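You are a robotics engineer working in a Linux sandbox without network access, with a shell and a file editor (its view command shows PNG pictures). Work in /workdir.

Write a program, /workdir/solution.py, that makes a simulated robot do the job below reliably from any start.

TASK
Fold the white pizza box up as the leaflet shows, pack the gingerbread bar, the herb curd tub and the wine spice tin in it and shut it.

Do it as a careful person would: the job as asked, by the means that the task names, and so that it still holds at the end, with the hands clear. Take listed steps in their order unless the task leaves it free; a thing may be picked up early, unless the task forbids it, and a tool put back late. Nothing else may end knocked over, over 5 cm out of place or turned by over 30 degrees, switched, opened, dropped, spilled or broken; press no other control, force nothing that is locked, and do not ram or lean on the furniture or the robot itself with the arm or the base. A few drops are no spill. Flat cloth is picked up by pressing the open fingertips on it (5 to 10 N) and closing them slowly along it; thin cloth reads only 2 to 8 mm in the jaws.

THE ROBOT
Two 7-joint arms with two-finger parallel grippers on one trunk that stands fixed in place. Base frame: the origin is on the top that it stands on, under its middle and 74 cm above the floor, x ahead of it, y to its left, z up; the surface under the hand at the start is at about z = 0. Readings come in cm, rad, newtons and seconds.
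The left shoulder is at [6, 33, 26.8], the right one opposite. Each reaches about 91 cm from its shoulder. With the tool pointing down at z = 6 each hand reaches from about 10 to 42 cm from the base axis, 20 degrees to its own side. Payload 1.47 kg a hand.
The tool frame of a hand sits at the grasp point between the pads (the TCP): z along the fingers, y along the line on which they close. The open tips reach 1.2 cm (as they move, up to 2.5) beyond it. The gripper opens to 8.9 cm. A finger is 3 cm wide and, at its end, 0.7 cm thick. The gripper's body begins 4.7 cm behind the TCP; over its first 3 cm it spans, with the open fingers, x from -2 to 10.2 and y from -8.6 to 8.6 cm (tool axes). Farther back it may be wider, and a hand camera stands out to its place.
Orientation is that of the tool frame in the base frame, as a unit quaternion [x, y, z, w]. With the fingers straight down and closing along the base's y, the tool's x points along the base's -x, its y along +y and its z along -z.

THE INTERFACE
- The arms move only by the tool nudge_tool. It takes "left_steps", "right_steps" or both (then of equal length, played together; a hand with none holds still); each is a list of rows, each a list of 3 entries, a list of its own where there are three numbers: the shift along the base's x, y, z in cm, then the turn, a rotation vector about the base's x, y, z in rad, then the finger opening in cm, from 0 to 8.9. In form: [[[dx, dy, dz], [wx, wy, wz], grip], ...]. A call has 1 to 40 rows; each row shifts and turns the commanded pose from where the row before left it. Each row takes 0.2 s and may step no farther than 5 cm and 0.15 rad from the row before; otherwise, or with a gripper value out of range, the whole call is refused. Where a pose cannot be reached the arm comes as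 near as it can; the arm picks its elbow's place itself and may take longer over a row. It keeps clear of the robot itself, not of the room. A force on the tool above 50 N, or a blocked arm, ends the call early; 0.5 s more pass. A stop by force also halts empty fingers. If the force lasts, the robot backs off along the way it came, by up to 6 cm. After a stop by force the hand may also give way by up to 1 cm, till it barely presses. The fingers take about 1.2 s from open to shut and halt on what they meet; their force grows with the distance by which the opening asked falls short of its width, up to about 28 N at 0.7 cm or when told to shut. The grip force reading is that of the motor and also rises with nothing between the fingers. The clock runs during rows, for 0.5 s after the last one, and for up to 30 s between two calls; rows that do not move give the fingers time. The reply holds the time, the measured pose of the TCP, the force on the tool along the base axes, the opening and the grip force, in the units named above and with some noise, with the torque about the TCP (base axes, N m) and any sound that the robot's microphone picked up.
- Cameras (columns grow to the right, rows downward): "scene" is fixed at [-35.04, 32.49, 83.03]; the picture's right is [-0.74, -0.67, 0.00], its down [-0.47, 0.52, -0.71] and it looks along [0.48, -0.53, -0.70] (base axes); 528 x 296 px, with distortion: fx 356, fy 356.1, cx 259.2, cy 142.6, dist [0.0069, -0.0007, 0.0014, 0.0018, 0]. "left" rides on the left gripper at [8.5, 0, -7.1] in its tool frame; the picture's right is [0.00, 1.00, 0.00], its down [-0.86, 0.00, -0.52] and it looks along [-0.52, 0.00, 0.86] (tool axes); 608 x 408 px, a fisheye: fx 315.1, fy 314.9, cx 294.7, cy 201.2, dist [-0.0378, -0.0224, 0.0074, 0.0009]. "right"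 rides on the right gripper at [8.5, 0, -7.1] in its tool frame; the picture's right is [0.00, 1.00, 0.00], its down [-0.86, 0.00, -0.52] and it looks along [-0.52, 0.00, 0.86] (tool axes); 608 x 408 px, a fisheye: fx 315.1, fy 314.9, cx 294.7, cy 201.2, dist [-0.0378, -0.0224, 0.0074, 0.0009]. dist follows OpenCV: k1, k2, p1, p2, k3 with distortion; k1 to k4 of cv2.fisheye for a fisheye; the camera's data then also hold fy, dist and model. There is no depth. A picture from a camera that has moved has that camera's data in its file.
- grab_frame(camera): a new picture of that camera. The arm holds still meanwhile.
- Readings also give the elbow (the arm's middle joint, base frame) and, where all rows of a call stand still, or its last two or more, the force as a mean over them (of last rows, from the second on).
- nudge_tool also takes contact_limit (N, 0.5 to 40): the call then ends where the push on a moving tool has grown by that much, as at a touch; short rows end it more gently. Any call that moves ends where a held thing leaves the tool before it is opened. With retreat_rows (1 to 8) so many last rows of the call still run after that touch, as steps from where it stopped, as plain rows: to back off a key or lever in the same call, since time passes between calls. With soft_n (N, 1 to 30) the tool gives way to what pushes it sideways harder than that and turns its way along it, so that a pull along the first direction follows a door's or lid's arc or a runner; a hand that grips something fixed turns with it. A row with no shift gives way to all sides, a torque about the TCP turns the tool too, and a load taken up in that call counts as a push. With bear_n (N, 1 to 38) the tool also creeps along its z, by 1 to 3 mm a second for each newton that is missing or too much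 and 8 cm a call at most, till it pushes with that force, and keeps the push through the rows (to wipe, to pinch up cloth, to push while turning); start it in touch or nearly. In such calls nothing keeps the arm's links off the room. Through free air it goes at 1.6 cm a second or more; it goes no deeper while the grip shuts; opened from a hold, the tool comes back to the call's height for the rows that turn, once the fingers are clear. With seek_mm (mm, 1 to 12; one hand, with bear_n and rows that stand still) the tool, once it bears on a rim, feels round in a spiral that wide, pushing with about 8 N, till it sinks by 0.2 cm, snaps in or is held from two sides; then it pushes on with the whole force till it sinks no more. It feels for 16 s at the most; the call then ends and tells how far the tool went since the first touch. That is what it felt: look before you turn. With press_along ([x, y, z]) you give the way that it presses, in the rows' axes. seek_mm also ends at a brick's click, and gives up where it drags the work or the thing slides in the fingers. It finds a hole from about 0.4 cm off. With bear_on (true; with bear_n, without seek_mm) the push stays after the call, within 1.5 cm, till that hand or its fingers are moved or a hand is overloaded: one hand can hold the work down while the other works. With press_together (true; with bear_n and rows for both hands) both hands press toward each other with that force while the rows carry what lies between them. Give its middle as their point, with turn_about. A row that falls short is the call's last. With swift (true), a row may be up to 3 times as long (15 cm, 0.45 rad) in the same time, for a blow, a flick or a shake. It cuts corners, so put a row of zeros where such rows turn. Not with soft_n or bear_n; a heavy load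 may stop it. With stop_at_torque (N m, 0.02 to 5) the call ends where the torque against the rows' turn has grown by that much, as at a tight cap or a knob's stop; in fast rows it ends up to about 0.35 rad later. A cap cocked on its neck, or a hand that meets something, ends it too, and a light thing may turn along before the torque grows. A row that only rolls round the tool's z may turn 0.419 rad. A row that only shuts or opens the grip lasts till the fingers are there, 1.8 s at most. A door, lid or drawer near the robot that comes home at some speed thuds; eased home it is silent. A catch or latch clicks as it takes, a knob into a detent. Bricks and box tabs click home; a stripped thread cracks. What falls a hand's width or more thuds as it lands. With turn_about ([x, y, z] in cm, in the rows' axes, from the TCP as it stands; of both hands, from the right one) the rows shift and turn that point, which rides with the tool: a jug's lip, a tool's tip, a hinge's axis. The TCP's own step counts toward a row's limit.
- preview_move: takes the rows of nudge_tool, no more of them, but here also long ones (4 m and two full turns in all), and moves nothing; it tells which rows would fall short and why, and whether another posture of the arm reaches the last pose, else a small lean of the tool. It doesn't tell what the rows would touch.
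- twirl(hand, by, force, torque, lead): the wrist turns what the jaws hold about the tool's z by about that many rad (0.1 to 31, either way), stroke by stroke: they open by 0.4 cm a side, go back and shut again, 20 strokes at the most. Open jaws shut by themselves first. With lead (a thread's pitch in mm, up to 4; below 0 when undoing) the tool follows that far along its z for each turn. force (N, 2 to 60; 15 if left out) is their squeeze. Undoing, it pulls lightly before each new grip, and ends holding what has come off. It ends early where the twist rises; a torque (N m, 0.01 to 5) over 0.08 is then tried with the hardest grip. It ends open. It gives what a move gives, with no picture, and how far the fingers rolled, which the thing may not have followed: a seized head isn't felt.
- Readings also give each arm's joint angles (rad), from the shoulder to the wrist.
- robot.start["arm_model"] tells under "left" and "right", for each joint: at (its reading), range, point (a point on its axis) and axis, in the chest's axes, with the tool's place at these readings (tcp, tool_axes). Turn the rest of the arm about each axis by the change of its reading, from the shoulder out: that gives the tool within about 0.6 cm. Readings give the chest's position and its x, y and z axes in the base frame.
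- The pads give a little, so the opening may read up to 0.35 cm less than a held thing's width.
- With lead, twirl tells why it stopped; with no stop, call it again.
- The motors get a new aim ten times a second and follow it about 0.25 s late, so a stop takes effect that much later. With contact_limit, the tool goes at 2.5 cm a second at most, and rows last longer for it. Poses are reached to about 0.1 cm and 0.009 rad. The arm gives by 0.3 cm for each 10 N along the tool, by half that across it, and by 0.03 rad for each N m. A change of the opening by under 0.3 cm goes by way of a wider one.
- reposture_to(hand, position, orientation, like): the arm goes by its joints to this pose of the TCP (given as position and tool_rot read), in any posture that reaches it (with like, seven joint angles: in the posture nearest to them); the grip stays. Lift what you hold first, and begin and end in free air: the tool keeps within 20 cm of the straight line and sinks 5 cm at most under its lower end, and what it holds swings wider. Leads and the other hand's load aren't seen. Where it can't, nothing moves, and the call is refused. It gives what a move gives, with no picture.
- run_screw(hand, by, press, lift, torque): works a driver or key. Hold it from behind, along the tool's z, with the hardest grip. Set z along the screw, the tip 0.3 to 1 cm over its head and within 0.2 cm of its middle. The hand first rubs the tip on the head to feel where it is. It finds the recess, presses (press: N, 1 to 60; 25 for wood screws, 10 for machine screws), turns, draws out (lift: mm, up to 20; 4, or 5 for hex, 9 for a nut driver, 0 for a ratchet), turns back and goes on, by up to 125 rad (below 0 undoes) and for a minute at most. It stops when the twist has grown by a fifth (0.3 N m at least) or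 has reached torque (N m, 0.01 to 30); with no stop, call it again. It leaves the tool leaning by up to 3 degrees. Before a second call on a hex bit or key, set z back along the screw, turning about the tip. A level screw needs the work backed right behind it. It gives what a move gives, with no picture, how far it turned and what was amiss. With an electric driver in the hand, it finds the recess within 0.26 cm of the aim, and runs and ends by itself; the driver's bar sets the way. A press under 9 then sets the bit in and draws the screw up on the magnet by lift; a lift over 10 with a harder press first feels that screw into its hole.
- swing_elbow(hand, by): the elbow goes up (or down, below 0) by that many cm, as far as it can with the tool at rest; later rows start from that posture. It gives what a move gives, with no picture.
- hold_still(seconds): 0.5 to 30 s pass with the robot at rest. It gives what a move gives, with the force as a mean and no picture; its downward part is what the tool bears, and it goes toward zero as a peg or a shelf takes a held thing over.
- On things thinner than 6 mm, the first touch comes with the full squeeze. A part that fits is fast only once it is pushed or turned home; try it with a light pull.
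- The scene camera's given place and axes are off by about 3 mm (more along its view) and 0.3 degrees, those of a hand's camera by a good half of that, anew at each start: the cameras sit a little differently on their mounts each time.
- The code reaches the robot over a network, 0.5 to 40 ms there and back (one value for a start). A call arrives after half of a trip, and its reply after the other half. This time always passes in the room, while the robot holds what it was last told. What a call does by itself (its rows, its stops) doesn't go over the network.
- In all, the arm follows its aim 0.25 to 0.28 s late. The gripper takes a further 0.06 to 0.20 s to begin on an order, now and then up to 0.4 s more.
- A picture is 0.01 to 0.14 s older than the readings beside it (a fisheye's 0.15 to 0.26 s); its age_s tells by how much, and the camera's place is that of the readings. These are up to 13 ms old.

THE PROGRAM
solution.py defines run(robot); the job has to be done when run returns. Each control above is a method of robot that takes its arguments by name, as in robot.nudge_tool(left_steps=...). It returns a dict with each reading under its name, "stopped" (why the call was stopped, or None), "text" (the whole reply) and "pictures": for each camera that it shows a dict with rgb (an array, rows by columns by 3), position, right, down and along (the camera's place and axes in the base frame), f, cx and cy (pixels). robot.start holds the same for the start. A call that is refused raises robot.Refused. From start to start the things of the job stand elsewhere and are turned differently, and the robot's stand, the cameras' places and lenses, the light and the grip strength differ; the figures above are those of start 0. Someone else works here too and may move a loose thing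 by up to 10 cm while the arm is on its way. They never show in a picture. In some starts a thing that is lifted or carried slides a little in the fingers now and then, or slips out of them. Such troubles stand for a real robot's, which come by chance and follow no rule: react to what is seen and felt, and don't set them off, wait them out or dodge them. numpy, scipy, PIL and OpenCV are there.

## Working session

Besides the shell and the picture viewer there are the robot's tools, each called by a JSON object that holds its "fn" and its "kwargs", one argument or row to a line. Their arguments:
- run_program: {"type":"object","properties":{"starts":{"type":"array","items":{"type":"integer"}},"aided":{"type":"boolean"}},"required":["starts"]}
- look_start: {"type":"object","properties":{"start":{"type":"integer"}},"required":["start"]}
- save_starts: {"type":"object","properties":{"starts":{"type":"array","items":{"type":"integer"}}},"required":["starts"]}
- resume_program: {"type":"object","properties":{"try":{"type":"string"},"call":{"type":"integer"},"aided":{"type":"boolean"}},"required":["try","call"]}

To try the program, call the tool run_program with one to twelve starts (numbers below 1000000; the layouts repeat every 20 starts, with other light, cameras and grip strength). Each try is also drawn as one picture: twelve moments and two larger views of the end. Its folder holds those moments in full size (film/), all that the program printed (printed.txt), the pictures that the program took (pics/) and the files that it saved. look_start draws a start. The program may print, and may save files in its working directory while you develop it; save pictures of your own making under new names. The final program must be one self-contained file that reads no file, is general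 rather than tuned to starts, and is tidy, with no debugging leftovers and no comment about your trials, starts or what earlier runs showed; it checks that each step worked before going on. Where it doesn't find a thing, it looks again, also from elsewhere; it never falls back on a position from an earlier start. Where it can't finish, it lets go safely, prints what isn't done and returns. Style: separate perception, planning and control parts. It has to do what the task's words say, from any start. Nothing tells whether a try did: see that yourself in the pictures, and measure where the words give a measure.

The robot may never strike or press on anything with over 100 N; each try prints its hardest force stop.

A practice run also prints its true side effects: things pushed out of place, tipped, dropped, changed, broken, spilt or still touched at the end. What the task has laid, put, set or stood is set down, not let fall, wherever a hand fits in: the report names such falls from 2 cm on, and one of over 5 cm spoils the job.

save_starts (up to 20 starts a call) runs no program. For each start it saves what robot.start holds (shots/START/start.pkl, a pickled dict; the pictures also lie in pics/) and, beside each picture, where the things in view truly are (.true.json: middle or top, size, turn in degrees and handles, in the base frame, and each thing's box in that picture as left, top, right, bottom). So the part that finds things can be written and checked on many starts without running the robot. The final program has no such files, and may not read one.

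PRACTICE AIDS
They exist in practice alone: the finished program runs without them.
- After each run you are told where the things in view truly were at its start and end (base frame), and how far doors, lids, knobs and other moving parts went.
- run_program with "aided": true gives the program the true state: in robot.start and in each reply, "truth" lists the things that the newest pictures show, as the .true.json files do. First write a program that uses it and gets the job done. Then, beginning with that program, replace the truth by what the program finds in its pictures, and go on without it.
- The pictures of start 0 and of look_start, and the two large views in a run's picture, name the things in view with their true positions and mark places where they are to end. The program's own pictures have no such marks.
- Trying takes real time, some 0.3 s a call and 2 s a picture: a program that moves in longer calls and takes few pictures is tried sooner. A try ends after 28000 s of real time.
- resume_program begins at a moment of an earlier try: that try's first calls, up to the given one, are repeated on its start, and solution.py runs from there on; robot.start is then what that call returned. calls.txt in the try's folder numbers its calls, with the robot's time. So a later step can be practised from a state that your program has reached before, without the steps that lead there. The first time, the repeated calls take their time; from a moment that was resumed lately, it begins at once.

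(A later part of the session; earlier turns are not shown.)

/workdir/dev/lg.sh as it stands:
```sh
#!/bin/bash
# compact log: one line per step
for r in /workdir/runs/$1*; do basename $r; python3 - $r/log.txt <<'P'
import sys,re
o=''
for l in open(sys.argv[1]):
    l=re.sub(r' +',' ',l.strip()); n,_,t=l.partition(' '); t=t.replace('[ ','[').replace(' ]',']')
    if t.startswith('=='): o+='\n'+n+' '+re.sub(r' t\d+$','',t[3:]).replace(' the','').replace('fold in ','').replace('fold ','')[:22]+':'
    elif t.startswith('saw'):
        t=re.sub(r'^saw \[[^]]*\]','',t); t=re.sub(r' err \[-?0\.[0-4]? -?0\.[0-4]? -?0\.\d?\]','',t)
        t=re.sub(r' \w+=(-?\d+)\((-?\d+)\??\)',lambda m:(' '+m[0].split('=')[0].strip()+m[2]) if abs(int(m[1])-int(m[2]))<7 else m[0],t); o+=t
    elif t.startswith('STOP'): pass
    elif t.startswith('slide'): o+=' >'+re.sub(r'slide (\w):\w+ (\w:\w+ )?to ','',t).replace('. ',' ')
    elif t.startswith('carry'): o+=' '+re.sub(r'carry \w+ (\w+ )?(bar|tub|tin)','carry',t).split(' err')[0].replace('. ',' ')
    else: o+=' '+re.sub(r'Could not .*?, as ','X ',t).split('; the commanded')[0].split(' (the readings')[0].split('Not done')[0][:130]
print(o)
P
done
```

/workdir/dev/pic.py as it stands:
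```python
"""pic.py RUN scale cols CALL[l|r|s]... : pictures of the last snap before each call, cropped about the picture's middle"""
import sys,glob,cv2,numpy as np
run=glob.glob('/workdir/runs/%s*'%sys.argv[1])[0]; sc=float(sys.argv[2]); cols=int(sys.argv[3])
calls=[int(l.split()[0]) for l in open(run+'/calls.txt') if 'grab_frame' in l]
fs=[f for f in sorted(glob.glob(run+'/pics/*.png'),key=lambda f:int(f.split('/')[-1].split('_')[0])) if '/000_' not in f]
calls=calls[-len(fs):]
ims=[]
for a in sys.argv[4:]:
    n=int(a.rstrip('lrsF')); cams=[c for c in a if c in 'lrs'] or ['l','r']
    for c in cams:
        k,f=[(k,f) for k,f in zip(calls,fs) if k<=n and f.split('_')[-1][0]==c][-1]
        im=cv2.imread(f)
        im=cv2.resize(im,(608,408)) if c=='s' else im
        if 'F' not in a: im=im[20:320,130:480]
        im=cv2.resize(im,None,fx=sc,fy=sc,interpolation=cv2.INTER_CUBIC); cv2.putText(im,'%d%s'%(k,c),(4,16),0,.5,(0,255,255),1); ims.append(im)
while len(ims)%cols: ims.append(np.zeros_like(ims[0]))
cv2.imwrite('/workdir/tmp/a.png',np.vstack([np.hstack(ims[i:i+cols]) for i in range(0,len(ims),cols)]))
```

```bash
cd /workdir; dev/lg.sh 070 | grep -E "^070|!!|moved|END|\?|confirm \[-?[1-9]" | cut -c1-420; sed -E 's/ (peel|side|ear|ront|wing|pk|lid|flap)[LR][0-6]\b//g; s/ >[-0-9,]*\([0-4]\)//g; s/ [ghw][LR]:[-0-9,]*\([0-6]\)//g; s/sight [0-9. ]*//' tmp/mk.txt | tr '\n' '|'
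```

```text
070_start10
#309 roll front wall into i: >[34 28 150.] c0.0+0.7 cast L:FrontRoll R:Press c5.7 ['wine spice tin'] >[34 28 150.] c0.0+0.7 cast L:FrontRoll R:Press c5.7 ['wine spice tin'] >[34 28 150.] c0.0+0.7 moved [-0.7 -0.4 1.] FW90 WT81 IW=107(98?)
#392 lift lid: moved [0.1 0.7 0.5] BW14 Ld3 F9
#647 lower lid with its win: moved [-0.6 3. 2.8] BW85 Ld63 F59
#688 press lid shut: BW90 Ld89 END cpu 243 real 1377 FW=90 WT=82 IW=98 BW=90 Ld=89 F=91 LS=89 LW=88 RS=89 RW=88
070_start15
#13 lift left side: >[14 -16 165.] c1.4+1.2 moved [0.3 -0.6 7.5] LS19
#57 up left side: >[12 -12 165.] c2.0+3.5 moved [1.3 -2.6 9.] cast L:SideFold R:Press c63.2 >[12 -12 165.] c3.3+3.5 moved [0.7 -1.1 4.2] cast L:SideFold R:Press c25.4 >[12 -12 165.] c2.0+3.5 moved [0.6 -0.9 4.2] cast L:SideFold R:Press c25.2 >[12 -12 165.] c2.0+3.5 moved [0.5 -0.8 4.2] cast L:SideFold R:Press c25.1 LS93 LFE-41 LBE-41
#441 lift lid: >[20 4 180.] c1.3+0.5 moved [-0.2 1.1 -0.5] BW16 Ld4 F9
#663 pack herb curd tub: >[30 8 300.] c0.3+2.7 !! X an arm could not reach its pose. >[30 8 300.] c0.4+2.7 !! X an arm could not reach its pose. >[30 8 300.] c0.4+2.7 !! X an arm could not reach its pose. >[30 8 300.] c0.4+2.7 !! X an arm could not reach its pose. >[30 8 300.] c0.4+2.7 !! X an arm could not reach its pose. >[30 8 300.] c0.4+2.7 !! X an arm could not reach its pose. >[30 8 300.] c0.3+2.7 !! X an arm c
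#850 lower lid with its win: moved [-1.3 -0.5 5.8] BW84 Ld67 F57
#893 press lid shut: BW88 Ld92 END cpu 239 real 1568 FW=90 WT=82 IW=97 BW=88 Ld=92 F=87 LS=90 LW=88 RS=89 RW=88
070_start7
#40 up left side: >[20 -12 165.] c1.8+0.9 !! X stopped in row 3 (right hand): the force on the tool passed its limit at 50 N moved [1. 0.4 -2.] NOT felt right
#331 roll front wall into i: moved [-0.1 -0.9 -0.8] FW90 WT82 IW97 RFE=80(90)
#362 lift lid: >[32 8 165.] c0.6+0.0 moved [0. 0.9 0.] BW14 Ld4 F9
#562 pack herb curd tub: carry left 210 12 c3.8 [55.7 29.8] to [15.9 -3.1 269.8] true [56.1 30 -44.] !! X the fingers did not close on the herb curd tub. >[32 8 165.] c0.0+0.5 carry left 15 0 c2.2 [49.1 32.5] to [29.4 10.9 345.5] true [49.1 32.6 -42.] at [3.2 -2.1 -165.5]
#663 lower lid with its win: cast L:WingPeg R:WingPeg c7.6 moved [-1.6 -1.4 -3.] BW85 Ld64 F58 RFE=80(90)
#704 press lid shut: BW89 Ld91 RFE=80(90) END cpu 190 real 1335 FW=89 WT=83 IW=96 BW=89 Ld=91 F=89 LS=90 LW=88 RS=90 RW=88
070_start9
#335 lift lid: >[20 4 180.] c0.2+0.5 moved [0. 1. -0.2] BW15 Ld4 F9
#413 crease lid and flap: !! X stopped in row 3 (left hand): the force on the tool passed its limit at 50 N moved [0.3 1.2 2.] BW30 Ld21 F41 NOT felt right
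#555 pack gingerbread bar: carry right 0 -24 c34.4 [2.2 -49.2] to [30 18 150.] true [3 -48.8 -140.] REFUSED reposture_to it found no way there; nothing moved carry left 180 12 c2.7 [30.4 18.1] to [13.7 -4.7 359.5] true [30.1 18.1 -30.] err [-0.3 -0.2 1.] at [-0.1 4.4 -182.]
#672 lower lid with its win: >[34 28 285.] c1.2+1.3 moved [-2.2 -1.1 -4.5] BW87 Ld49 F58
#733 press lid shut: BW90 Ld89 END cpu 210 real 1407 FW=89 WT=82 IW=97 BW=90 Ld=89 LS=89 LW=88 RS=89 RW=88
0 186s v3 gR:38,25(9)|2 157s v1 |4 159s v2 gR:38,10(9)|6 112s v1 wingR7|8 99s v2 hL:23,16(8)|10 173s v1 gR:24,-6(9)|12 109s v1 gR:17,-8(7)|14 82s v1 flapR24|16 180s v7 ~r12 lidR10 gL:24,14(8)|18 104s v4 sideL8|1 84s v0 |3 206s v4 |5 114s v1 |7 124s v0 |9 115s v1 hL:14,9(9)|11 102s v0 |13 82s v1 |15 93s v0 >20,4,180(5) hL:29,3(9)|17 305s v2 |19 120s v1 |
```

```bash
cd /workdir && cat src/60_control.py
```

```text
# ======================================================================================
# Control
# ======================================================================================

GIVE = 0.07  # cm that an arm yields sideways for each newton


class Slipped(Trouble):
    """What a hand carried has left its fingers."""


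class Hands:
    """Sends paths to the robot and keeps its latest readings and commanded poses."""

    ROWS_PER_CALL = 40

    def __init__(self, robot):
        self.robot = robot
        self.reading = robot.start
        self.aim = {hand: Way(self.pose(hand), self.width(hand)) for hand in HANDS}
        self.carrying = None
        self.clicks = 0

    def pose(self, hand):
        rotation = Rotation.from_quat(self.reading[hand + "_tool_rot"]).as_matrix()
        return pose(rotation, self.reading[hand + "_position"])

    def joints(self, hand):
        return np.array(self.reading[hand + "_joint angles"])

    def force(self, hand):
        return np.array(self.reading[hand + "_ft_force"])

    def width(self, hand):
        return float(np.clip(self.reading[hand + "_width"], 0, 8.9))

    def arm(self, hand):
        return Arm(self.robot.start["arm_model"][hand], np.array(self.robot.start["chest position"]))

    def rest(self):
        """Waits until no picture can be older than the last move."""
        self.reading = self.robot.hold_still(seconds=0.5)

    def picture(self, camera):
        return self.robot.grab_frame(camera=camera)["pictures"][camera]

    def move(self, paths, step=3.0, settle=0, **options):
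        """Leads one hand or both through lists of ways, in rows of at most step cm."""
        rows = self._rows(paths, step, settle)
        for _ in range(4):
            rows = self._play(rows, options)
            if not rows:
                return
        raise Trouble("a move was stopped again and again")

    def touch(self, hand, way, force):
        """Goes toward a way until the hand meets something, and tells whether it did."""
        self._send(self._rows({hand: [way]}, 0.25, 0)[:self.ROWS_PER_CALL], contact_limit=force)
        return bool(self.reading["stopped"])

    def reposture(self, hand, joints, goal):
        """Takes a hand to a pose by its joints, and tells whether the robot could."""
        try:
            self.reading = self.robot.reposture_to(
                hand=hand, position=goal[:3, 3].tolist(), like=joints.tolist(),
                orientation=Rotation.from_matrix(goal[:3, :3]).as_quat().tolist())
        except self.robot.Refused:
            return False
        self._resync(HANDS if self.reading["stopped"] else [hand])
        if self.reading["stopped"]:
            raise Trouble(self.reading["stopped"])
        return True

    def _rows(self, paths, step, settle):
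        """Cuts paths into rows, each a way for each hand, with the hands in step."""
        now, rows = {hand: self.aim[hand] for hand in paths}, []
        for index in range(max(map(len, paths.values()))):
            goal = {hand: path[min(index, len(path) - 1)] for hand, path in paths.items()}
            gaps = [difference(now[hand].pose, goal[hand].pose) for hand in paths]
            count = int(max(max(length(d) / step, length(turn) / 0.12) for d, turn in gaps)) + 1
            poses = {hand: between(now[hand].pose, goal[hand].pose, count) for hand in paths}
            rows += [{hand: Way(poses[hand][k], goal[hand].grip) for hand in paths}
                     for k in range(count)]
            now = goal
        return rows + [now] * settle

    def _play(self, rows, options):
        """Plays rows, and returns those that are left after a harmless stop."""
        for first in range(0, len(rows), self.ROWS_PER_CALL):
            aims = dict(self.aim)
            self._send(rows[first:first + self.ROWS_PER_CALL], **options)
            stop = self.reading["stopped"]
            if not stop:
                continue
            if "held thing left" not in stop:
                raise Trouble(stop)
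            if self.carrying and f"{self.carrying} hand" in stop:
                raise Slipped("the load slipped out of the fingers")
            done = re.search(r"row (\d+)", self.reading["text"])
            rest = [{**aims, **row} for row in rows[first + (int(done[1]) - 1 if done else 0):]]
            return self._rows({hand: [way] for hand, way in rest[0].items()}, 0.5, 0) + rest[1:]
        return []

    def _send(self, rows, **options):
        steps = {}
        for hand in rows[0]:
            ways = [self.aim[hand]] + [row[hand] for row in rows]
            steps[hand + "_steps"] = [
                [part.tolist() for part in difference(a.pose, b.pose)] + [float(b.grip)]
                for a, b in zip(ways, ways[1:])]
        self.reading = self.robot.nudge_tool(**steps, **options)
        self.aim.update(rows[-1])
        self.clicks += self.reading["text"].count("click")
        short = "out of reach" in self.reading["text"]
        if self.reading["stopped"]:
            self._resync(HANDS)
        elif short or "bear_n" in options:
            self._resync(rows[0])
        if short:
            raise Trouble("an arm could not reach its pose")

    def _resync(self, hands):
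        for hand in hands:
            self.aim[hand] = Way(self.pose(hand), self.aim[hand].grip)


class Pilot:
    """Takes the hands through free air, one at a time."""

    HIGH = 30.0
    AHEAD = area_round(24, 0)

    def __init__(self, hands, router):
        self.hands, self.router, self.arms = hands, router, router.arms

    def balls(self, hand):
        return self.arms[hand].balls(self.hands.joints(hand), self.hands.width(hand))

    def posture(self, hand, way):
        return self.arms[hand].balls(self.arms[hand].solve(way.pose)[0], way.grip)

    def routes(self, hand, goal, obstacles):
        return self.router.routes(hand, self.hands.joints(hand), self.hands.aim[hand], goal, obstacles)

    def go(self, hand, goal, polite=True):
        """Goes to a way; if polite, the other hand is first sent off where it hinders."""
        offset, turn = difference(self.hands.aim[hand].pose, goal.pose)
        if length(offset) > 2.5 or length(turn) > 0.2:
            routes = self.routes(hand, goal, [self.balls(other(hand))])
            met = ball_gap(self.posture(hand, goal), self.balls(other(hand))) < 2
            if polite and (met or routes[0].cost > 4):
                self.make_way(other(hand), self.routes(hand, goal, [])[0].balls)
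                routes = self.routes(hand, goal, [self.balls(other(hand))])
            self._follow(hand, routes)
        self._straight(hand, goal)

    def go_both(self, goals):
        """Takes both hands to their goals, in the easier order."""
        def cost(first):
            second = other(first)
            met = penalty(ball_gap(self.posture(first, goals[first]), self.balls(second)), 2)
            return (min(met + self.routes(first, goals[first], [self.balls(second)])[0].cost, CLASH / 2)
                    + self.routes(second, goals[second], [self.posture(first, goals[first])])[0].cost)

        first = min(HANDS, key=cost)
        self.go(first, goals[first])
        self.go(other(first), goals[other(first)], False)

    def make_way(self, hand, needed):
        """Takes a hand out of the balls that the other arm needs, and keeps its eye on the box."""
        if ball_gap(self.balls(hand), needed) < 3:
            box = self.router.world.box
            self.go(hand, self.viewpoint(hand, self.AHEAD if box is None else box.corners,
                                         [needed, self.balls(other(hand))]), False)

    def make_way_for(self, hand, ways):
        self.make_way(other(hand), merged(self.router.clearance.track(hand, ways)[1]))

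    def viewpoint(self, hand, *sight):
        return self.router.viewpoint(hand, self.hands.joints(hand), *sight)

    def overlook(self, points):
        """Both hands go where they see some points from their own sides."""
        first = "left" if points[:, 1].mean() < 0 else "right"
        goal = self.viewpoint(first, points, [])
        eye = apply(goal.pose, np.array([CAMERA_MOUNT]))
        self.go_both({first: goal, other(first): self.viewpoint(other(first), points, [self.posture(first, goal)], eye)})

    def raise_hands(self):
        aims = self.hands.aim
        self.hands.move({hand: [aims[hand].at_height(max(aims[hand].pose[2, 3], self.HIGH + 3)).opened(0)]
                         for hand in HANDS})

    def _follow(self, hand, routes):
        for route in routes:
            if route.cost > 2 * CLASH:
                break
            self._straight(hand, route.lift)
            poses = [self.arms[hand].links(joints)[1] for joints in route.postures[:-1]] + [route.drop.pose]
            if self.hands.reposture(hand, route.postures[0], poses[0]):
                if len(poses) == 1 or self.hands.reposture(hand, route.postures[1], poses[1]):
                    return
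                break
        raise Trouble(f"there is no free way for the {hand} hand")

    def _straight(self, hand, goal):
        aim = self.hands.aim[hand]
        offset, turn = difference(aim.pose, goal.pose)
        if length(offset) > 0.2 or length(turn) > 0.02:
            self.hands.move({hand: [goal]})
        elif abs(aim.grip - goal.grip) > 0.1:
            self.hands.move({hand: [aim.opened(goal.grip)]})

    def let_go(self):
        """Frees both hands from whatever they touch, and draws them back along their fingers."""
        for hand in HANDS:
            way = Way(self.hands.pose(hand), self.hands.aim[hand].grip)
            if way.pose[2, 3] > self.HIGH:
                continue
            with suppress(Trouble):
                if self.hands.width(hand) > way.grip + 0.15:
                    way = way.opened(min(self.hands.width(hand) + 2, 8.9))
                    self.hands.move({hand: [way]}, settle=4)
                self.hands.move({hand: [way.backed(7)]}, step=1)


class Work:
    """The actions on the box. Each begins and ends with the hands hovering at their motions.

    An action raises Trouble where it cannot go on, and tells whether the result felt right.
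    """

    def __init__(self, hands, world):
        self.hands, self.world = hands, world

    def move(self, paths, step=3.0, settle=0, **options):
        frame = self.world.box.frame
        self.hands.move({hand: [way.carried(frame) for way in path] for hand, path in paths.items()},
                        step, settle, **options)

    def force(self, hand):
        return self.hands.force(hand) @ self.world.box.frame[:3, :3]

    def way(self, hand):
        return self.hands.aim[hand].carried(np.linalg.inv(self.world.box.frame))

    def approach(self, hand, way):
        self.move({hand: [way]}, step=0.5, contact_limit=10)

    def withdraw(self, *roles):
        self.move({hand: [motion.keys[0].opened(self.hands.aim[hand].grip)] for hand, motion in roles}, step=1.5)

    def hold(self, hand, press, force, brace=0 * Z):
        """Presses the card down; braced, the fingers lean against a push that is to come."""
        self.approach(hand, press.contact.shifted(0.5 * Z))
        inward = apply(np.linalg.inv(self.world.box.frame), self.hands.arm(hand).shoulder[None])[0]
        deeper = 0.3 * unit((inward - press.contact.pose[:3, 3]) * (1, 1, 0)) - Z
        offset = force / 45 * deeper
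        for _ in range(6):
            self.move({hand: [press.contact.shifted(offset)]}, step=0.15, settle=2)
            felt = self.force(hand)
            slack = (felt + 5 * brace) @ brace * (felt[2] > force / 2)
            if felt[2] > 0.87 * force and abs(slack) < 3:
                return
            offset = offset + np.clip((force - felt[2]) / 35, 0, 0.5) * deeper + 0.8 * GIVE * slack * brace
        if felt[2] < 0.7 * force:
            raise Trouble("the holding hand finds nothing to press on")

    def pinch(self, hand, way, thickest):
        self.approach(hand, way.opened(self.hands.aim[hand].grip))
        self.move({hand: [way]})
        if not 0.12 < self.hands.width(hand) < thickest:
            raise Trouble("the fingers did not close on the card")

    def unpinch(self, hand, opening):
        self.move({hand: [self.way(hand).opened(opening)]})

    def slide(self, slide):
        """Takes the box through the slide's places."""
        frames = on_table(slide.places)
        hand, grip = slide.cast[0]
        if isinstance(grip, SideGrip):
            self.pinch(hand, grip.grasp, 0.6)
            self.hands.move({hand: [grip.grasp.carried(frame) for frame in frames]}, step=1.5)
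            self.world.box = Box(slide.places[-1], self.world.box.angles)
            self.unpinch(hand, 3)
        else:
            self.move({hand: [press.contact.shifted(0.4 * Z)] for hand, press in slide.cast}, 0.5, contact_limit=10)
            self.move({hand: [press.contact.shifted(-0.2 * Z)] for hand, press in slide.cast}, 0.1, settle=2)
            self._drag(slide.cast, frames)
            self.world.box = Box(slide.places[-1], self.world.box.angles)
        self.hands.move({hand: [self.hands.aim[hand].shifted(7 * Z)] for hand, _ in slide.cast})

    def _drag(self, cast, frames):
        """The fingertips creep over the card all the while, so it is dragged briskly."""
        self.hands.move({hand: [press.contact.carried(frame).at_height(self.hands.aim[hand].pose[2, 3])
                                for frame in frames[3::3]] for hand, press in cast}, 1.5, bear_n=9)

    def peel(self, worker, helper):
        hand, peel = worker
        self.hold(*helper, 2.2 * peel.push, peel.outward)
        self.move({hand: peel.lift(*self._seat(hand, peel))})
        lifted = length(self.force(hand)) > 3
        self.move({hand: peel.leave() + peel.keys[-1:]})
        self.withdraw(helper)
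        return lifted

    def _seat(self, hand, peel):
        """Feels for the pose in which the pad pushes on the edge, just off the table."""
        for lower in (0, 0.06, 0.12):
            self.approach(hand, peel.at(peel.start, 0.5, peel.grip))
            for up in np.arange(0.03, -0.6, -0.07):
                self.move({hand: [peel.at(peel.start, up, peel.grip)]}, step=0.15, settle=2)
                if self.force(hand)[2] > 1.5:
                    break
            out, up = peel.reach - 0.6 * GIVE * peel.push, up + self.force(hand)[2] / 35 - lower
            for _ in range(8):
                self.move({hand: [peel.at(out, up, peel.grip)]}, step=0.3, settle=2)
                felt = self.force(hand)
                missing = peel.push - felt @ peel.outward
                if felt[2] > 2 and missing < peel.push - 3:
                    up += (felt[2] - 0.7) / 45
                elif abs(missing) > 2:
                    out -= min(GIVE * missing, 0.6)
                else:
                    return out, up
                if out < peel.reach - GIVE * (peel.push - missing) - 1.5:
                    break
            self.move({hand: [self.way(hand).shifted(0.6 * Z), peel.at(peel.start, 1, peel.grip)]}, step=1)
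        raise Trouble("the finger does not find the edge of the card")

    def fold_side(self, worker, helper):
        hand, fold = worker
        self.hold(*helper, 31, fold.outward)
        self.approach(hand, fold.rise[0])
        self.move({hand: fold.rise}, step=0.6, settle=2)
        angle = 158
        while 2 < (felt := length(self.force(hand))) < (30 if angle < 175 else 21) and angle < 200:
            angle += np.clip(0.6 * (23 - felt), 4, 7)
            self.move({hand: [fold.face(angle)]}, step=0.2, settle=2)
        self.move({hand: [fold.face(a) for a in (160, 140, 125, 110, 95, 80)] + fold.keys[-1:]}, step=1)
        self.withdraw(helper)
        return felt > 2

    def fold_ear(self, worker, helper):
        hand, ear = worker
        self.hold(*helper, 15)
        self.approach(hand, ear.swing[0])
        self.move({hand: ear.swing}, step=1.5, settle=1)
        self.move({hand: ear.release + ear.keys[-1:]}, step=1.5)
        self.withdraw(helper)
        return True

    def roll_front(self, worker, helper):
        hand, roll = worker
        self.hold(*helper, 32, Y)
        self.approach(hand, roll.rise[0])
        self.move({hand: roll.rise + roll.roll}, step=0.6)
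        clicks, lift = self.hands.clicks, 0 * Z
        for way, most in zip(roll.shove, (26, 26, 24, 17, 17, 17)):
            self.move({hand: [way.shifted(lift)]}, step=0.3, settle=2)
            lift = lift + np.clip((self.force(hand)[2] - 4) / 40, 0, 0.15) * Z
            if self.force(hand)[1] > most:
                break
        self.move({hand: roll.leave + [roll.on_rim(0, 7)]}, step=1)
        self.move({hand: [roll.on_rim(0, 5.7), roll.on_rim(0, 4.8)]}, step=0.5, settle=2)
        self.move({hand: roll.keys[-1:]})
        self.withdraw(helper)
        return self.hands.clicks > clicks

    def lift_lid(self, worker, helper):
        (hand, grip), (holder, tray) = worker, helper
        self.pinch(holder, tray.grasp, 1.4)
        self.move({holder: [tilted(tray.grasp, tilt) for tilt in np.linspace(0, tray.TILT, 5)]}, settle=2)
        self.pinch(hand, grip.grasp, 0.6)
        lowering = stages((tray.TILT, 0, *grip.capture), (0, -0.6, *grip.stances[0]), 8)
        self.move({holder: [tilted(tray.grasp, tilt) for tilt, *_ in lowering],
                   hand: [tilted(grip.at(stance, slack), tilt) for tilt, slack, *stance in lowering]})
        self.unpinch(holder, tray.WIDE)
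        self.move({holder: [tray.above, tray.above.opened(0), tray.press.contact.backed(7)]})
        self.hold(holder, tray.press, 25)
        self._bend(hand, grip, grip.stances, 5, -0.6)
        self.withdraw((holder, tray.press))
        return True

    def raise_lid(self, worker, helper):
        """A pull keeps the lid in line with the back wall, so that it is the wall that bends."""
        return self.bend_lid(worker, helper, 6)

    def bend_lid(self, worker, helper, pull=0):
        hand, grip = worker
        self.hold(*helper, 22 + pull)
        self.pinch(hand, grip.grasp, 0.6)
        self._bend(hand, grip, [grip.capture, *grip.stances], pull, 0.0)
        self.withdraw(helper)
        return True

    def _bend(self, hand, grip, stances, pull, slack):
        """Leads the pinched flap through stances, and keeps up a pull along the lid."""
        for start, end in zip(stances, stances[1:]):
            slack += np.clip(GIVE * (pull + self.force(hand) @ slope(start[0] + start[1])), -0.8, 0.5)
            self.move({hand: [grip.at(stance, slack) for stance in stages(start, end, 6)]}, settle=2)
            if self.hands.width(hand) < 0.12:
                raise Trouble("the flap has slipped out of the fingers")
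        self.unpinch(hand, 4)
        self.move({hand: grip.keys[-1:]})

    def fold_wing(self, worker, helper):
        hand, wing = worker
        self.hold(*helper, 15)
        self.pinch(hand, wing.grasp, 0.6)
        self.move({hand: wing.roll}, settle=2)
        held = self.hands.width(hand) > 0.12
        self.move({hand: wing.release})
        self.unpinch(hand, 2.5)
        self.move({hand: wing.keys[-1:]})
        self.withdraw(helper)
        return held

    def lower_lid(self, *pegs):
        self.move({hand: [peg.beside] for hand, peg in pegs}, step=0.5, contact_limit=10)
        self.move({hand: [peg.at(peg.start)] for hand, peg in pegs}, step=0.5)
        stances = [pegs[0][1].start, *WingPeg.STANCES]
        for start, end in zip(stances, stances[1:]):
            self.move({hand: [peg.at(stance) for stance in stages(start, end, 4)] for hand, peg in pegs})
            if blocked := max(self.force(hand)[2] for hand, _ in pegs) > 12:
                break
        self.move({hand: [peg.at(end, 9.8)] for hand, peg in pegs}, step=0.5, settle=2)
        self.move({hand: [peg.at(end, 9.8).shifted(7 * Z)] for hand, peg in pegs})
        return not blocked

    def tuck_flap(self, worker, helper):
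        (hand, guide), (presser, lid) = worker, helper
        held = min(lid.ajar - 4, 22)
        self.move({presser: [lid.at(lid.ajar, 1), lid.at(held)]}, step=0.4, settle=2)
        self.approach(hand, guide.at(guide.ajar, 25, 0.6))
        self.move({hand: [guide.at(guide.ajar, droop) for droop in range(36, 103, 11)]}, step=0.5, settle=2)
        for lowest in (16, 10, 4):
            angles = lowest + vec(4, 2, 0)
            self.move({presser: [lid.at(min(ajar, held)) for ajar in angles],
                       hand: [guide.at(min(ajar + 2, guide.ajar)) for ajar in angles]}, settle=2)
            if blocked := self.force(presser)[2] > 18:
                break
        away = self.way(hand).shifted(0.6 * Z - 2 * Y)
        self.move({hand: [away, away.shifted(6.4 * Z - 3 * Y)]}, step=0.6)
        self.move({presser: lid.keys[-1:]}, step=1)
        return not blocked

    def press_lid(self, worker):
        hand, lid = worker
        for ajar in (8, 4, 1.5):
            self.move({hand: [lid.at(ajar, 0.1)]}, step=0.5, settle=2)
            if blocked := self.force(hand)[2] > 12:
                self.world.box = self.world.box.folded({"flap": 75})
                break
        self.withdraw(worker)
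        return not blocked

    def take(self, good, carry):
        """Grips a good that stands right under the open fingers."""
        hand = carry.pick.hand
        self.hands.move({hand: [carry.grasp.opened(self.hands.aim[hand].grip)]}, step=0.5, contact_limit=8)
        self.hands.move({hand: [carry.grasp.opened(0)]}, settle=2)
        if abs(self.hands.width(hand) - good.width) > 0.6:
            raise Trouble(f"the fingers did not close on the {good.name}")

    def bring(self, good, carry):
        """Carries the gripped good, sets it down by touch and lets go of it."""
        hand = self.hands.carrying = carry.pick.hand
        try:
            self.hands.move({hand: carry.path}, step=2)
            if self.hands.width(hand) < good.width - 0.8:
                raise Slipped(f"the {good.name} is no longer in the fingers")
            self.hands.touch(hand, carry.release.shifted(-0.3 * Z).opened(0), 3)
        finally:
            self.hands.carrying = None
        way = self.hands.aim[hand].opened(good.width + 0.8)
        self.hands.move({hand: [way]}, settle=2)
        self.hands.move({hand: [way.shifted(7 * Z)]}, step=1.5)
```

View /workdir/runs/070_start15/film.png

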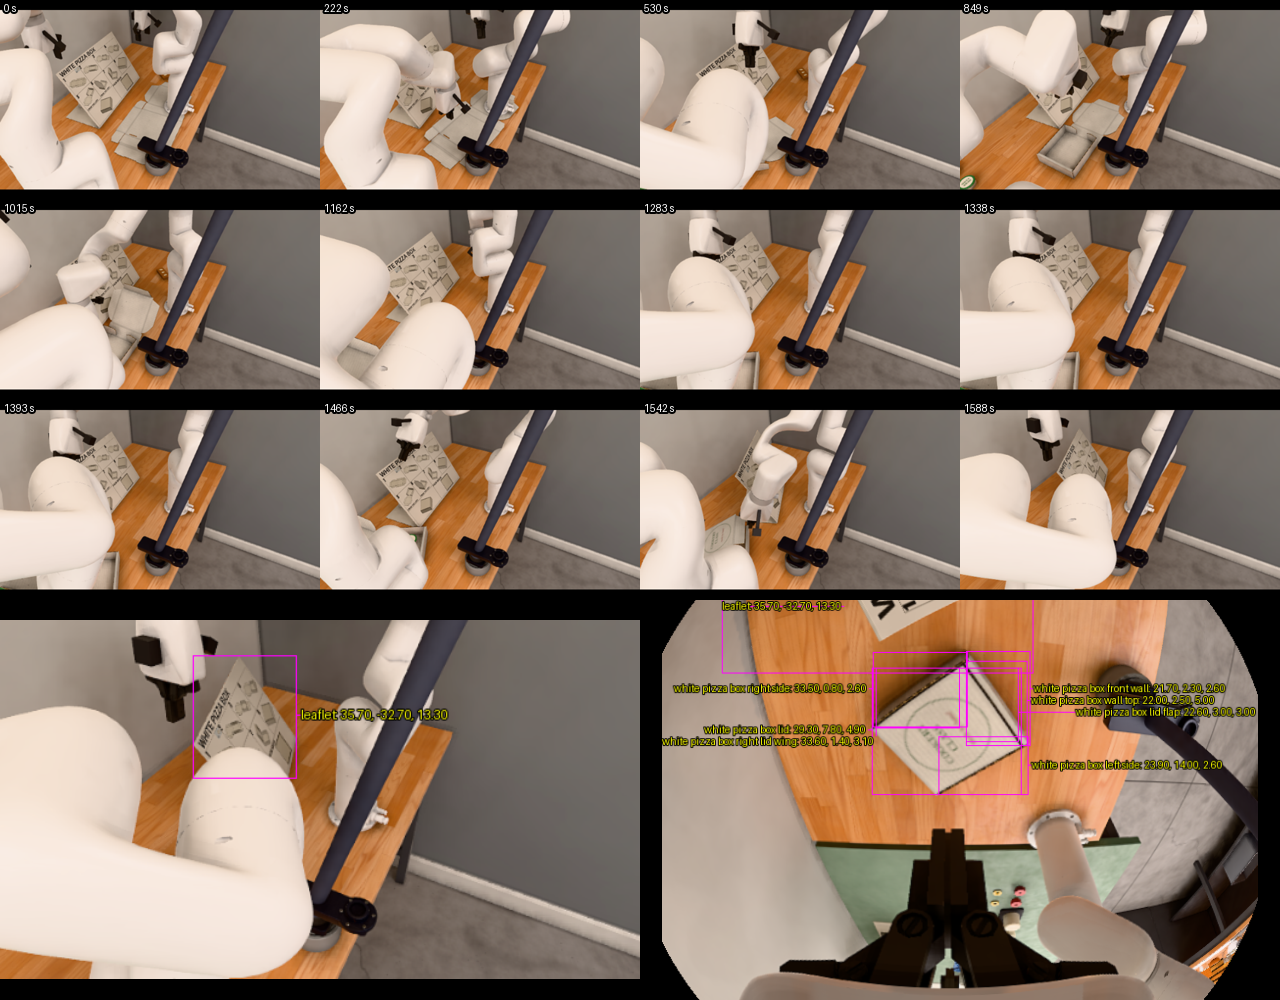

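```bash
cd /workdir && cat dev/debug.py | head -150; grep -n "#8[5-9][0-9]\|#9" runs/070_start15/log.txt | cut -c1-200
```

```text
# ---------------------------------------------------------------- DEBUG TAIL
import pickle as _pk, time as _time, builtins as _bi, traceback as _tb, base64 as _b64
np.set_printoptions(precision=1,suppress=True,linewidth=220)
_log=open('log.txt','w'); _all=open('all.txt','w'); _states={}
def log(*a):
    _bi.print('#%d'%SPY.n,*a,file=_log,flush=True); _bi.print('>>>',*a,file=_all,flush=True)
def print(*a): _bi.print(*a); log('!!',*a)
def _ab(n): return ''.join(w[0] for w in n.split()).upper()+('d' if n=='lid' else '')
class Spy:
    def __init__(s,robot):
        s.r=robot; s.n=N0; s.T={}; s.fresh=[]; s.start=dict(robot.start); s.Refused=robot.Refused; s.job=None; s.grabs=0; s.still=set(); s.note(robot.start)
    def note(s,r):
        if 'truth' in r:
            s.fresh=[]
            for t in r['truth']:
                n=t['name'].replace('white pizza box ','').replace('white pizza box','box').replace('lid wing','wing').replace('lid flap','flap')
                s.T[n]=t; s.fresh.append(n)
    def angles(s): return ' '.join('%s=%.0f'%(_ab(n),s.T[n]['now']) for n in PANELS if n in s.fresh and abs(s.T[n].get('now',0))>.9)
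    def place(s,n='box'): return vec(*s.T[n]['centre'][:2],s.T[n]['yaw'])
    def __getattr__(s,name):
        def call(**k):
            try: r=getattr(s.r,name)(**k)
            except s.Refused as e:
                s.n+=COUNT_REFUSED; log('REFUSED',name,str(e)[:160]); raise
            s.n+=1; o=''
            if name=='grab_frame': s.grabs+=1; r['pictures'][k['camera']]['grab']=s.grabs
            elif name!='hold_still': s.still=set()
            s.note(r); s.still|=set(s.fresh)
            if name!='grab_frame':
                box=s.job.world.box; F=box.frame if box is not None else np.eye(4)
                for h in HANDS:
                    if h+'_steps' in k or k.get('hand')==h or length(np.array(r[h+'_ft_force']))>3:
                        P=np.linalg.inv(F)@pose(Rotation.from_quat(r[h+'_tool_rot']).as_matrix(),r[h+'_position']); w=r[h+'_width']
                        o+=' %s(%.2f %.2f %.2f) w%.2f F(%.0f %.0f %.0f)'%(h[0].upper(),*(P[:3,3]+P[:3,2]*finger_length(w)),w,*(np.array(r[h+'_ft_force'])@F[:3,:3]))
                        if name=='reposture_to': o+=' q'+str(np.array(r[h+'_joint angles']))
                extra=[l for l in r['text'].split('\n') if not re.match(r'(left|right|time_s|chest)[_ :]',l)]
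                if 'box' in s.T and box is not None:
                    d=s.place()-box.place; o+=' d(%.1f %.1f %.0f)'%(*(d@F[:3,:3])[:2],wrap(d[2]))
                _bi.print('#%d %.0f %s%s'%(s.n,r['time_s'],name[:3],o),s.angles() if name=='nudge_tool' else '',' '.join(extra)[:150],file=_all,flush=True)
                if r['stopped'] and 'contact_limit' not in k: log('STOP',str(r['stopped'])[:110])
            return r
        return call
def _wrap(cls,name):
    def deco(f):
        old=getattr(cls,name); setattr(cls,name,lambda self,*a,**k:f(old,self,*a,**k))
    return deco
def _snapshot(job):
    w=job.world
    _states[SPY.n]=dict(box=tuple(w.box),loose={g.name:p for g,p in w.loose.items()},packed={g.name:p for g,p in w.packed.items()},table=w.room.table,leaflet=w.room.leaflet,
        left=len(job.tasks),start={k:SPY.start[k] for k in('arm_model','chest position')})
    _pk.dump(_states,open('states.pkl','wb'))
class _Enough(BaseException): pass
@_wrap(Job,'attempt')
def _(old,self,step,later):
    _snapshot(self)
    if UNTIL and UNTIL in step.name: raise _Enough
    log('==',step.name,'t%.0f'%self.hands.reading['time_s']); r=old(self,step,later)
    if not r: log('NOT felt right')
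    return r
@_wrap(Job,'pack')
def _(old,self,good):
    _snapshot(self)
    if UNTIL=='pack': raise _Enough
    log('== pack',good.name); old(self,good); log('  at',self.world.packed[good])
@_wrap(Stager,'plan')
def _(old,self,step,later,may,*a):
    p=old(self,step,later,may,*a)
    d=lambda cast:' '.join(h[0].upper()+':'+type(m).__name__ for h,m in cast)
    if p.slide: log('  slide',d(p.slide.cast),'to',p.slide.places[-1],'c%.1f+%.1f'%(p.slide.cost,p.cost-p.slide.cost),[g.name for g in p.in_the_way] or '')
    elif p.cost>4 or p.in_the_way or VERBOSE: log('  cast',d(p.cast),'c%.1f'%p.cost,[g.name for g in p.in_the_way] or '')
    return p
@_wrap(Work,'take')
def _(old,self,good,c):
    p=c.grasp.pose[:2,3]
    log('  carry',good.name,c.pick.hand,c.pick.turn,c.pick.pitch,'c%.1f'%c.cost,p,'to',c.goal,('true %s'%SPY.place(good.name)) if good.name in SPY.T else '')
    return old(self,good,c)
@_wrap(Pilot,'_follow')
def _(old,self,hand,routes):
    if routes[0].cost>8: log('  route',hand,'c%.1f'%routes[0].cost)
    return old(self,hand,routes)
_data=[]
@_wrap(Lookout,'views')
def _(old,self,pictures):
    pictures=list(pictures); SPY.shot=dict(cams=[{k:v for k,v in p.items() if k!='rgb'} for p in pictures],joints={h:(self.hands.joints(h),self.hands.width(h)) for h in HANDS})
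    return old(self,pictures)
def _dump(kind,w,was,**k):
    if 1:
        _data.append(dict(kind=kind,n=SPY.n,**SPY.shot,box=tuple(was),loose={g.name:p for g,p in w.loose.items()},packed={g.name:p for g,p in w.packed.items()},table=w.room.table,leaflet=w.room.leaflet,
            truth=(SPY.place() if 'box' in SPY.T else w.box.place,{n:SPY.T[n]['now'] for n in PANELS if n in SPY.T and 'now' in SPY.T[n]}),fresh=set(SPY.still),**k))
        _pk.dump(_data,open('data.pkl','wb'))
@_wrap(Lookout,'inspect')
def _(old,self,outcomes=({},),doubts=(),*a):
    was=self.world.box
    try: old(self,outcomes,doubts,*a)
    except Trouble as t:
        if not CHEAT or 'look as' not in str(t): _dump('failed',self.world,was,outcomes=outcomes,doubts=doubts); raise
        log('  NO FIT'); self.world.box=Box(SPY.place(),was.folded(outcomes[0]).angles)
    _dump('inspect',self.world,was,outcomes=outcomes,doubts=doubts)
    b=self.world.box; o='  saw %s'%b.place+(' q%.2f'%SPY.q if SPY.q<.22 else '')
    if length((b.place-was.place)[:2])>.7 or abs(b.place[2]-was.place[2])>1.5: o+=' moved %s'%(b.place-was.place)
    d=0*Z
    if 'box' in SPY.T:
        d=b.place-SPY.place(); d[2]=wrap(d[2])
        if length(d[:2])>.35 or abs(d[2])>1: o+=' err %s'%d
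    for n in PANELS:
        t=SPY.T.get(n,{}).get('now')
        if n in doubts or (t is not None and n in SPY.still and abs(t-b.angles[n])>10): o+=' %s=%.0f'%(_ab(n),b.angles[n])+('' if t is None else '(%.0f%s)'%(t,'' if n in SPY.still else '?'))
    log(o)
    if CHEAT: self.world.box=Box(b.place-d*(length(d[:2])>.6 or abs(d[2])>2),{**b.angles,**{n:SPY.T[n]['now'] for n in PANELS if all(m in SPY.still for g in ([n],)+tuple(g for g in(FRONT,LID_CHAIN) if n in g) for m in g) and 'now' in SPY.T[n]}})
@_wrap(BoxFit,'best')
def _(old,self,guesses,doubts):
    b=old(self,guesses,doubts); SPY.fit=b; SPY.q=self.quality(b); return b
@_wrap(Lookout,'confirm_box')
def _(old,self):
    try: old(self)
    finally:
        _dump('confirm',self.world,self.world.box); d=SPY.fit.place-self.world.box.place
        if length(d[:2])>.5 or abs(d[2])>1.5 or SPY.q<.15: log('  confirm',d,'q%.2f'%SPY.q)
_JobInit=Job.__init__
def _init(self,robot):
    _JobInit(self,robot); SPY.job=self
Job.__init__=_init
if RESUME:
    _S=_pk.loads(_b64.b64decode(RESUME))
    def _survey(self):
        w=self.world; G={g.name:g for g in GOODS}
        w.box=Box(*_S['box']); w.loose={G[n]:p for n,p in _S['loose'].items()}; w.packed={G[n]:p for n,p in _S['packed'].items()}
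        w.room.table=_S['table']; w.room.leaflet=_S['leaflet']; SPY.job.tasks=SPY.job.tasks[-_S['left']:]
    Lookout.survey=_survey
_run=run
def run(robot):
    global SPY
    SPY=Spy(robot); t0=_time.time()
    if RESUME: SPY.start.update(_S['start'])
    try: _run(SPY)
    except _Enough: log('enough')
    except Exception: log(_tb.format_exc()); raise
    log('END cpu %.0f real %.0f'%(_time.process_time(),_time.time()-t0),SPY.angles())
11:#90   saw [ 12.7 -13.1 169.2] moved [ 0.7 -1.1  4.2]
12:#90   cast L:SideFold R:Press c25.4 
13:#90   slide L:Press to [ 12. -12. 165.] c2.0+3.5 
97:#850   saw [ 30.1   8.  300.5]
98:#850   at [  -3.5   -2.2 -300.5]
99:#850 == lower the lid with its wings inside t1500
100:#873   saw [ 28.8   7.5 306.2] moved [-1.3 -0.5  5.8] BW=86(84) Ld=64(67) F=58(57)
101:#873 == tuck in the flap t1530
102:#893   saw [ 28.7   7.6 305.8] BW=92(87) Ld=84(87) F=91(91)
103:#893 == press the lid shut t1569
104:#908   saw [ 28.9   7.6 306.2] BW=90(88) Ld=90(92)
105:#908 END cpu 239 real 1568 FW=90 WT=82 IW=97 BW=88 Ld=92 F=87 LS=90 LW=88 RS=89 RW=88
```

```bash
cd /workdir && awk '/^#8[5-8][0-9] /' runs/070_start15/all.txt | cut -c1-210; python3 dev/pic.py 070_start15 1 4 850sF 857sF 873sF 880sF 857lF 857rF 873lF 873rF
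```

```text
#851 1503 rep L(-12.33 19.15 16.27) w0.00 F(-0 -0 -1) q[ 0.1 -0.4  0.   2.6  0.1  0.9  2.1] d(0.1 -0.1 -0)  
#852 1504 nud R(17.74 -2.75 40.47) w0.00 F(0 -0 -1) d(0.1 -0.1 -0) WT=82 IW=97 BW=33 Ld=9 F=57 LS=90 LW=64 LBE=85 RS=89 RW=64 RBE=84 
#853 1508 rep R(12.29 19.11 24.22) w0.00 F(-0 -0 0) q[ 0.7  0.3 -0.   1.6  0.1  1.   1.7] d(0.1 -0.1 -0)  
#854 1509 nud R(12.39 19.12 16.30) w0.00 F(1 0 -0) d(0.1 -0.1 -0) WT=82 IW=97 BW=33 Ld=9 F=57 LS=90 LW=64 LBE=85 RS=89 RW=64 RBE=84 
#855 1510 hol d(0.1 -0.1 -0)  
#859 1513 nud L(-12.34 19.12 11.12) w0.00 F(0 -0 -0) R(12.28 19.21 11.20) w0.00 F(1 0 -1) d(0.1 -0.1 -0) WT=82 IW=97 BW=33 Ld=9 F=57 LS=90 LW=64 LBE=85 RS=89 RW=64 RBE=84 
#860 1516 nud L(-8.87 19.16 11.20) w0.00 F(-5 0 -0) R(8.94 19.11 11.33) w0.00 F(3 0 1) d(-0.1 -0.1 -0) WT=82 IW=97 BW=30 Ld=12 F=57 LS=90 LW=101 LBE=85 RS=89 RW=100 RBE=84 
#861 1517 nud L(-8.79 9.89 14.51) w0.00 F(-3 1 1) R(8.86 9.87 14.68) w0.00 F(3 1 0) d(0.2 -2.0 0) WT=82 IW=97 BW=49 Ld=26 F=57 LS=90 LW=99 LBE=87 RS=89 RW=104 RBE=86 
#862 1518 nud L(-8.87 1.22 13.55) w0.00 F(-3 -1 -0) R(8.69 1.40 13.53) w0.00 F(2 1 1) d(0.2 -2.1 0) WT=82 IW=97 BW=78 Ld=29 F=57 LS=90 LW=96 LBE=89 RS=89 RW=104 RBE=89 
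#863 1520 nud L(-8.89 -4.95 10.56) w0.00 F(-3 0 -0) R(8.74 -4.96 10.75) w0.00 F(3 -1 1) d(0.1 -2.5 2) FW=90 WT=82 IW=97 Ld=37 F=57 LS=90 LW=94 LBE=90 RS=89 RW=98 RBE=90 
#864 1521 nud L(-8.79 -7.51 8.26) w0.00 F(-2 0 -2) R(8.80 -7.41 8.49) w0.00 F(3 -0 3) d(-0.1 -2.1 4) FW=90 WT=82 IW=97 Ld=52 F=57 LS=90 LW=94 LBE=90 RS=89 RW=95 RBE=89 
#865 1522 nud L(-8.74 -8.25 6.08) w0.00 F(-2 -0 0) R(8.72 -8.21 6.20) w0.00 F(3 1 0) d(-0.3 -1.5 6) FW=90 WT=82 IW=97 Ld=67 F=57 LS=90 LW=95 LBE=89 RS=89 RW=93 RBE=89 
#866 1524 nud L(-11.26 -8.16 6.12) w0.00 F(0 -1 -0) R(11.26 -8.17 6.20) w0.00 F(-0 1 -1) d(-0.2 -1.5 6) FW=90 WT=82 IW=97 Ld=67 F=57 LS=90 LW=88 LBE=89 RS=89 RW=87 RBE=89 
#867 1525 nud L(-11.30 -8.20 13.11) w0.00 F(-0 0 -0) R(11.35 -8.22 13.29) w0.00 F(0 0 -0) d(-0.2 -1.5 6) FW=90 WT=82 IW=97 Ld=67 F=57 LS=90 LW=88 LBE=89 RS=89 RW=87 RBE=89 
#868 1527 rep L(-10.10 6.15 37.40) w0.00 F(-1 0 -0) q[ 0.3 -0.7 -0.   2.2  0.2  1.6  1.9] d(-0.2 -1.5 6)  
#869 1529 rep R(10.18 -5.82 37.40) w0.00 F(-0 -0 -1) q[ 0.7 -0.5  0.   2.   0.2  1.4  2.3] d(-0.2 -1.5 6)  
#870 1530 hol d(-0.2 -1.5 6)  
#874 1537 rep L(-0.01 7.74 11.60) w0.00 F(0 1 0) q[ 0.5 -0.2 -0.   2.5  0.2  0.9 -0.6] d(0.0 -0.1 -0)  
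#875 1541 rep R(-0.03 -11.09 13.66) w0.00 F(-1 1 0) q[ 1.3 -0.4  0.1  2.7 -0.5  0.8 -0.5] d(0.0 -0.1 -0)  
#876 1542 hol d(0.0 -0.1 -0)  
#880 1546 nud L(0.13 5.00 7.00) w0.00 F(0 1 5) d(0.0 -0.1 -0) FW=90 WT=82 IW=97 BW=86 Ld=68 F=57 LS=90 LW=88 RS=89 RW=87 RFE=90 RBE=89 
#881 1548 nud L(0.13 4.99 6.98) w0.00 F(-0 -0 4) R(0.06 -9.71 10.26) w0.00 F(-0 0 -1) d(0.0 -0.1 -0) FW=90 WT=82 IW=97 BW=86 Ld=68 F=57 LS=90 LW=88 RS=89 RW=87 RFE=90 RBE=89 
#882 1552 nud L(0.03 5.00 6.83) w0.00 F(1 3 2) R(0.11 -6.51 7.86) w0.00 F(-0 -4 1) d(-0.1 -0.1 -0) FW=90 WT=82 IW=97 BW=85 Ld=72 F=127 LS=90 LW=88 RS=89 RW=87 RFE=90 RBE=89 
#883 1554 nud L(0.05 4.82 6.52) w0.00 F(-1 3 6) R(0.10 -6.85 6.79) w0.00 F(-1 -3 -1) d(-0.1 -0.1 -0) FW=90 WT=82 IW=97 BW=85 Ld=76 F=127 LS=90 LW=88 RS=89 RW=87 RFE=90 RBE=89 
#884 1555 nud L(0.08 4.68 6.23) w0.00 F(-3 3 13) R(0.18 -7.37 5.97) w0.00 F(0 -3 -4) d(0.0 -0.1 -0) FW=90 WT=82 IW=97 BW=86 Ld=78 F=119 LS=90 LW=88 RS=89 RW=87 RFE=90 RBE=89 
#885 1557 nud L(0.20 4.68 5.88) w0.00 F(-3 2 15) R(0.06 -8.16 5.94) w0.00 F(1 -4 -3) d(0.1 -0.1 -0) FW=90 WT=82 IW=97 BW=86 Ld=82 F=103 LS=90 LW=88 RS=89 RW=88 RFE=90 RBE=89 
#886 1561 nud L(0.17 4.52 5.48) w0.00 F(1 1 5) R(0.14 -13.03 13.02) w0.00 F(-0 1 1) d(0.1 -0.1 -0) FW=90 WT=82 IW=97 BW=87 Ld=87 F=91 LS=90 LW=88 RS=89 RW=88 RFE=90 RBE=89 
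#887 1563 nud L(-0.01 5.49 12.43) w0.00 F(0 -0 -0) d(0.0 -0.1 -0) FW=90 WT=82 IW=97 BW=87 Ld=87 F=91 LS=90 LW=88 RS=89 RW=88 RFE=90 RBE=89 
#888 1566 rep L(-17.06 12.53 32.26) w0.00 F(0 -0 0) q[-0.7 -0.7  0.   2.4  0.7  1.9 -2.2] d(0.0 -0.1 -0)  
#889 1568 rep R(16.96 -12.41 32.33) w0.00 F(-0 -1 -1) q[ 0.1 -0.9 -0.   2.6  0.8  1.4 -1.6] d(0.0 -0.1 -0)  
```

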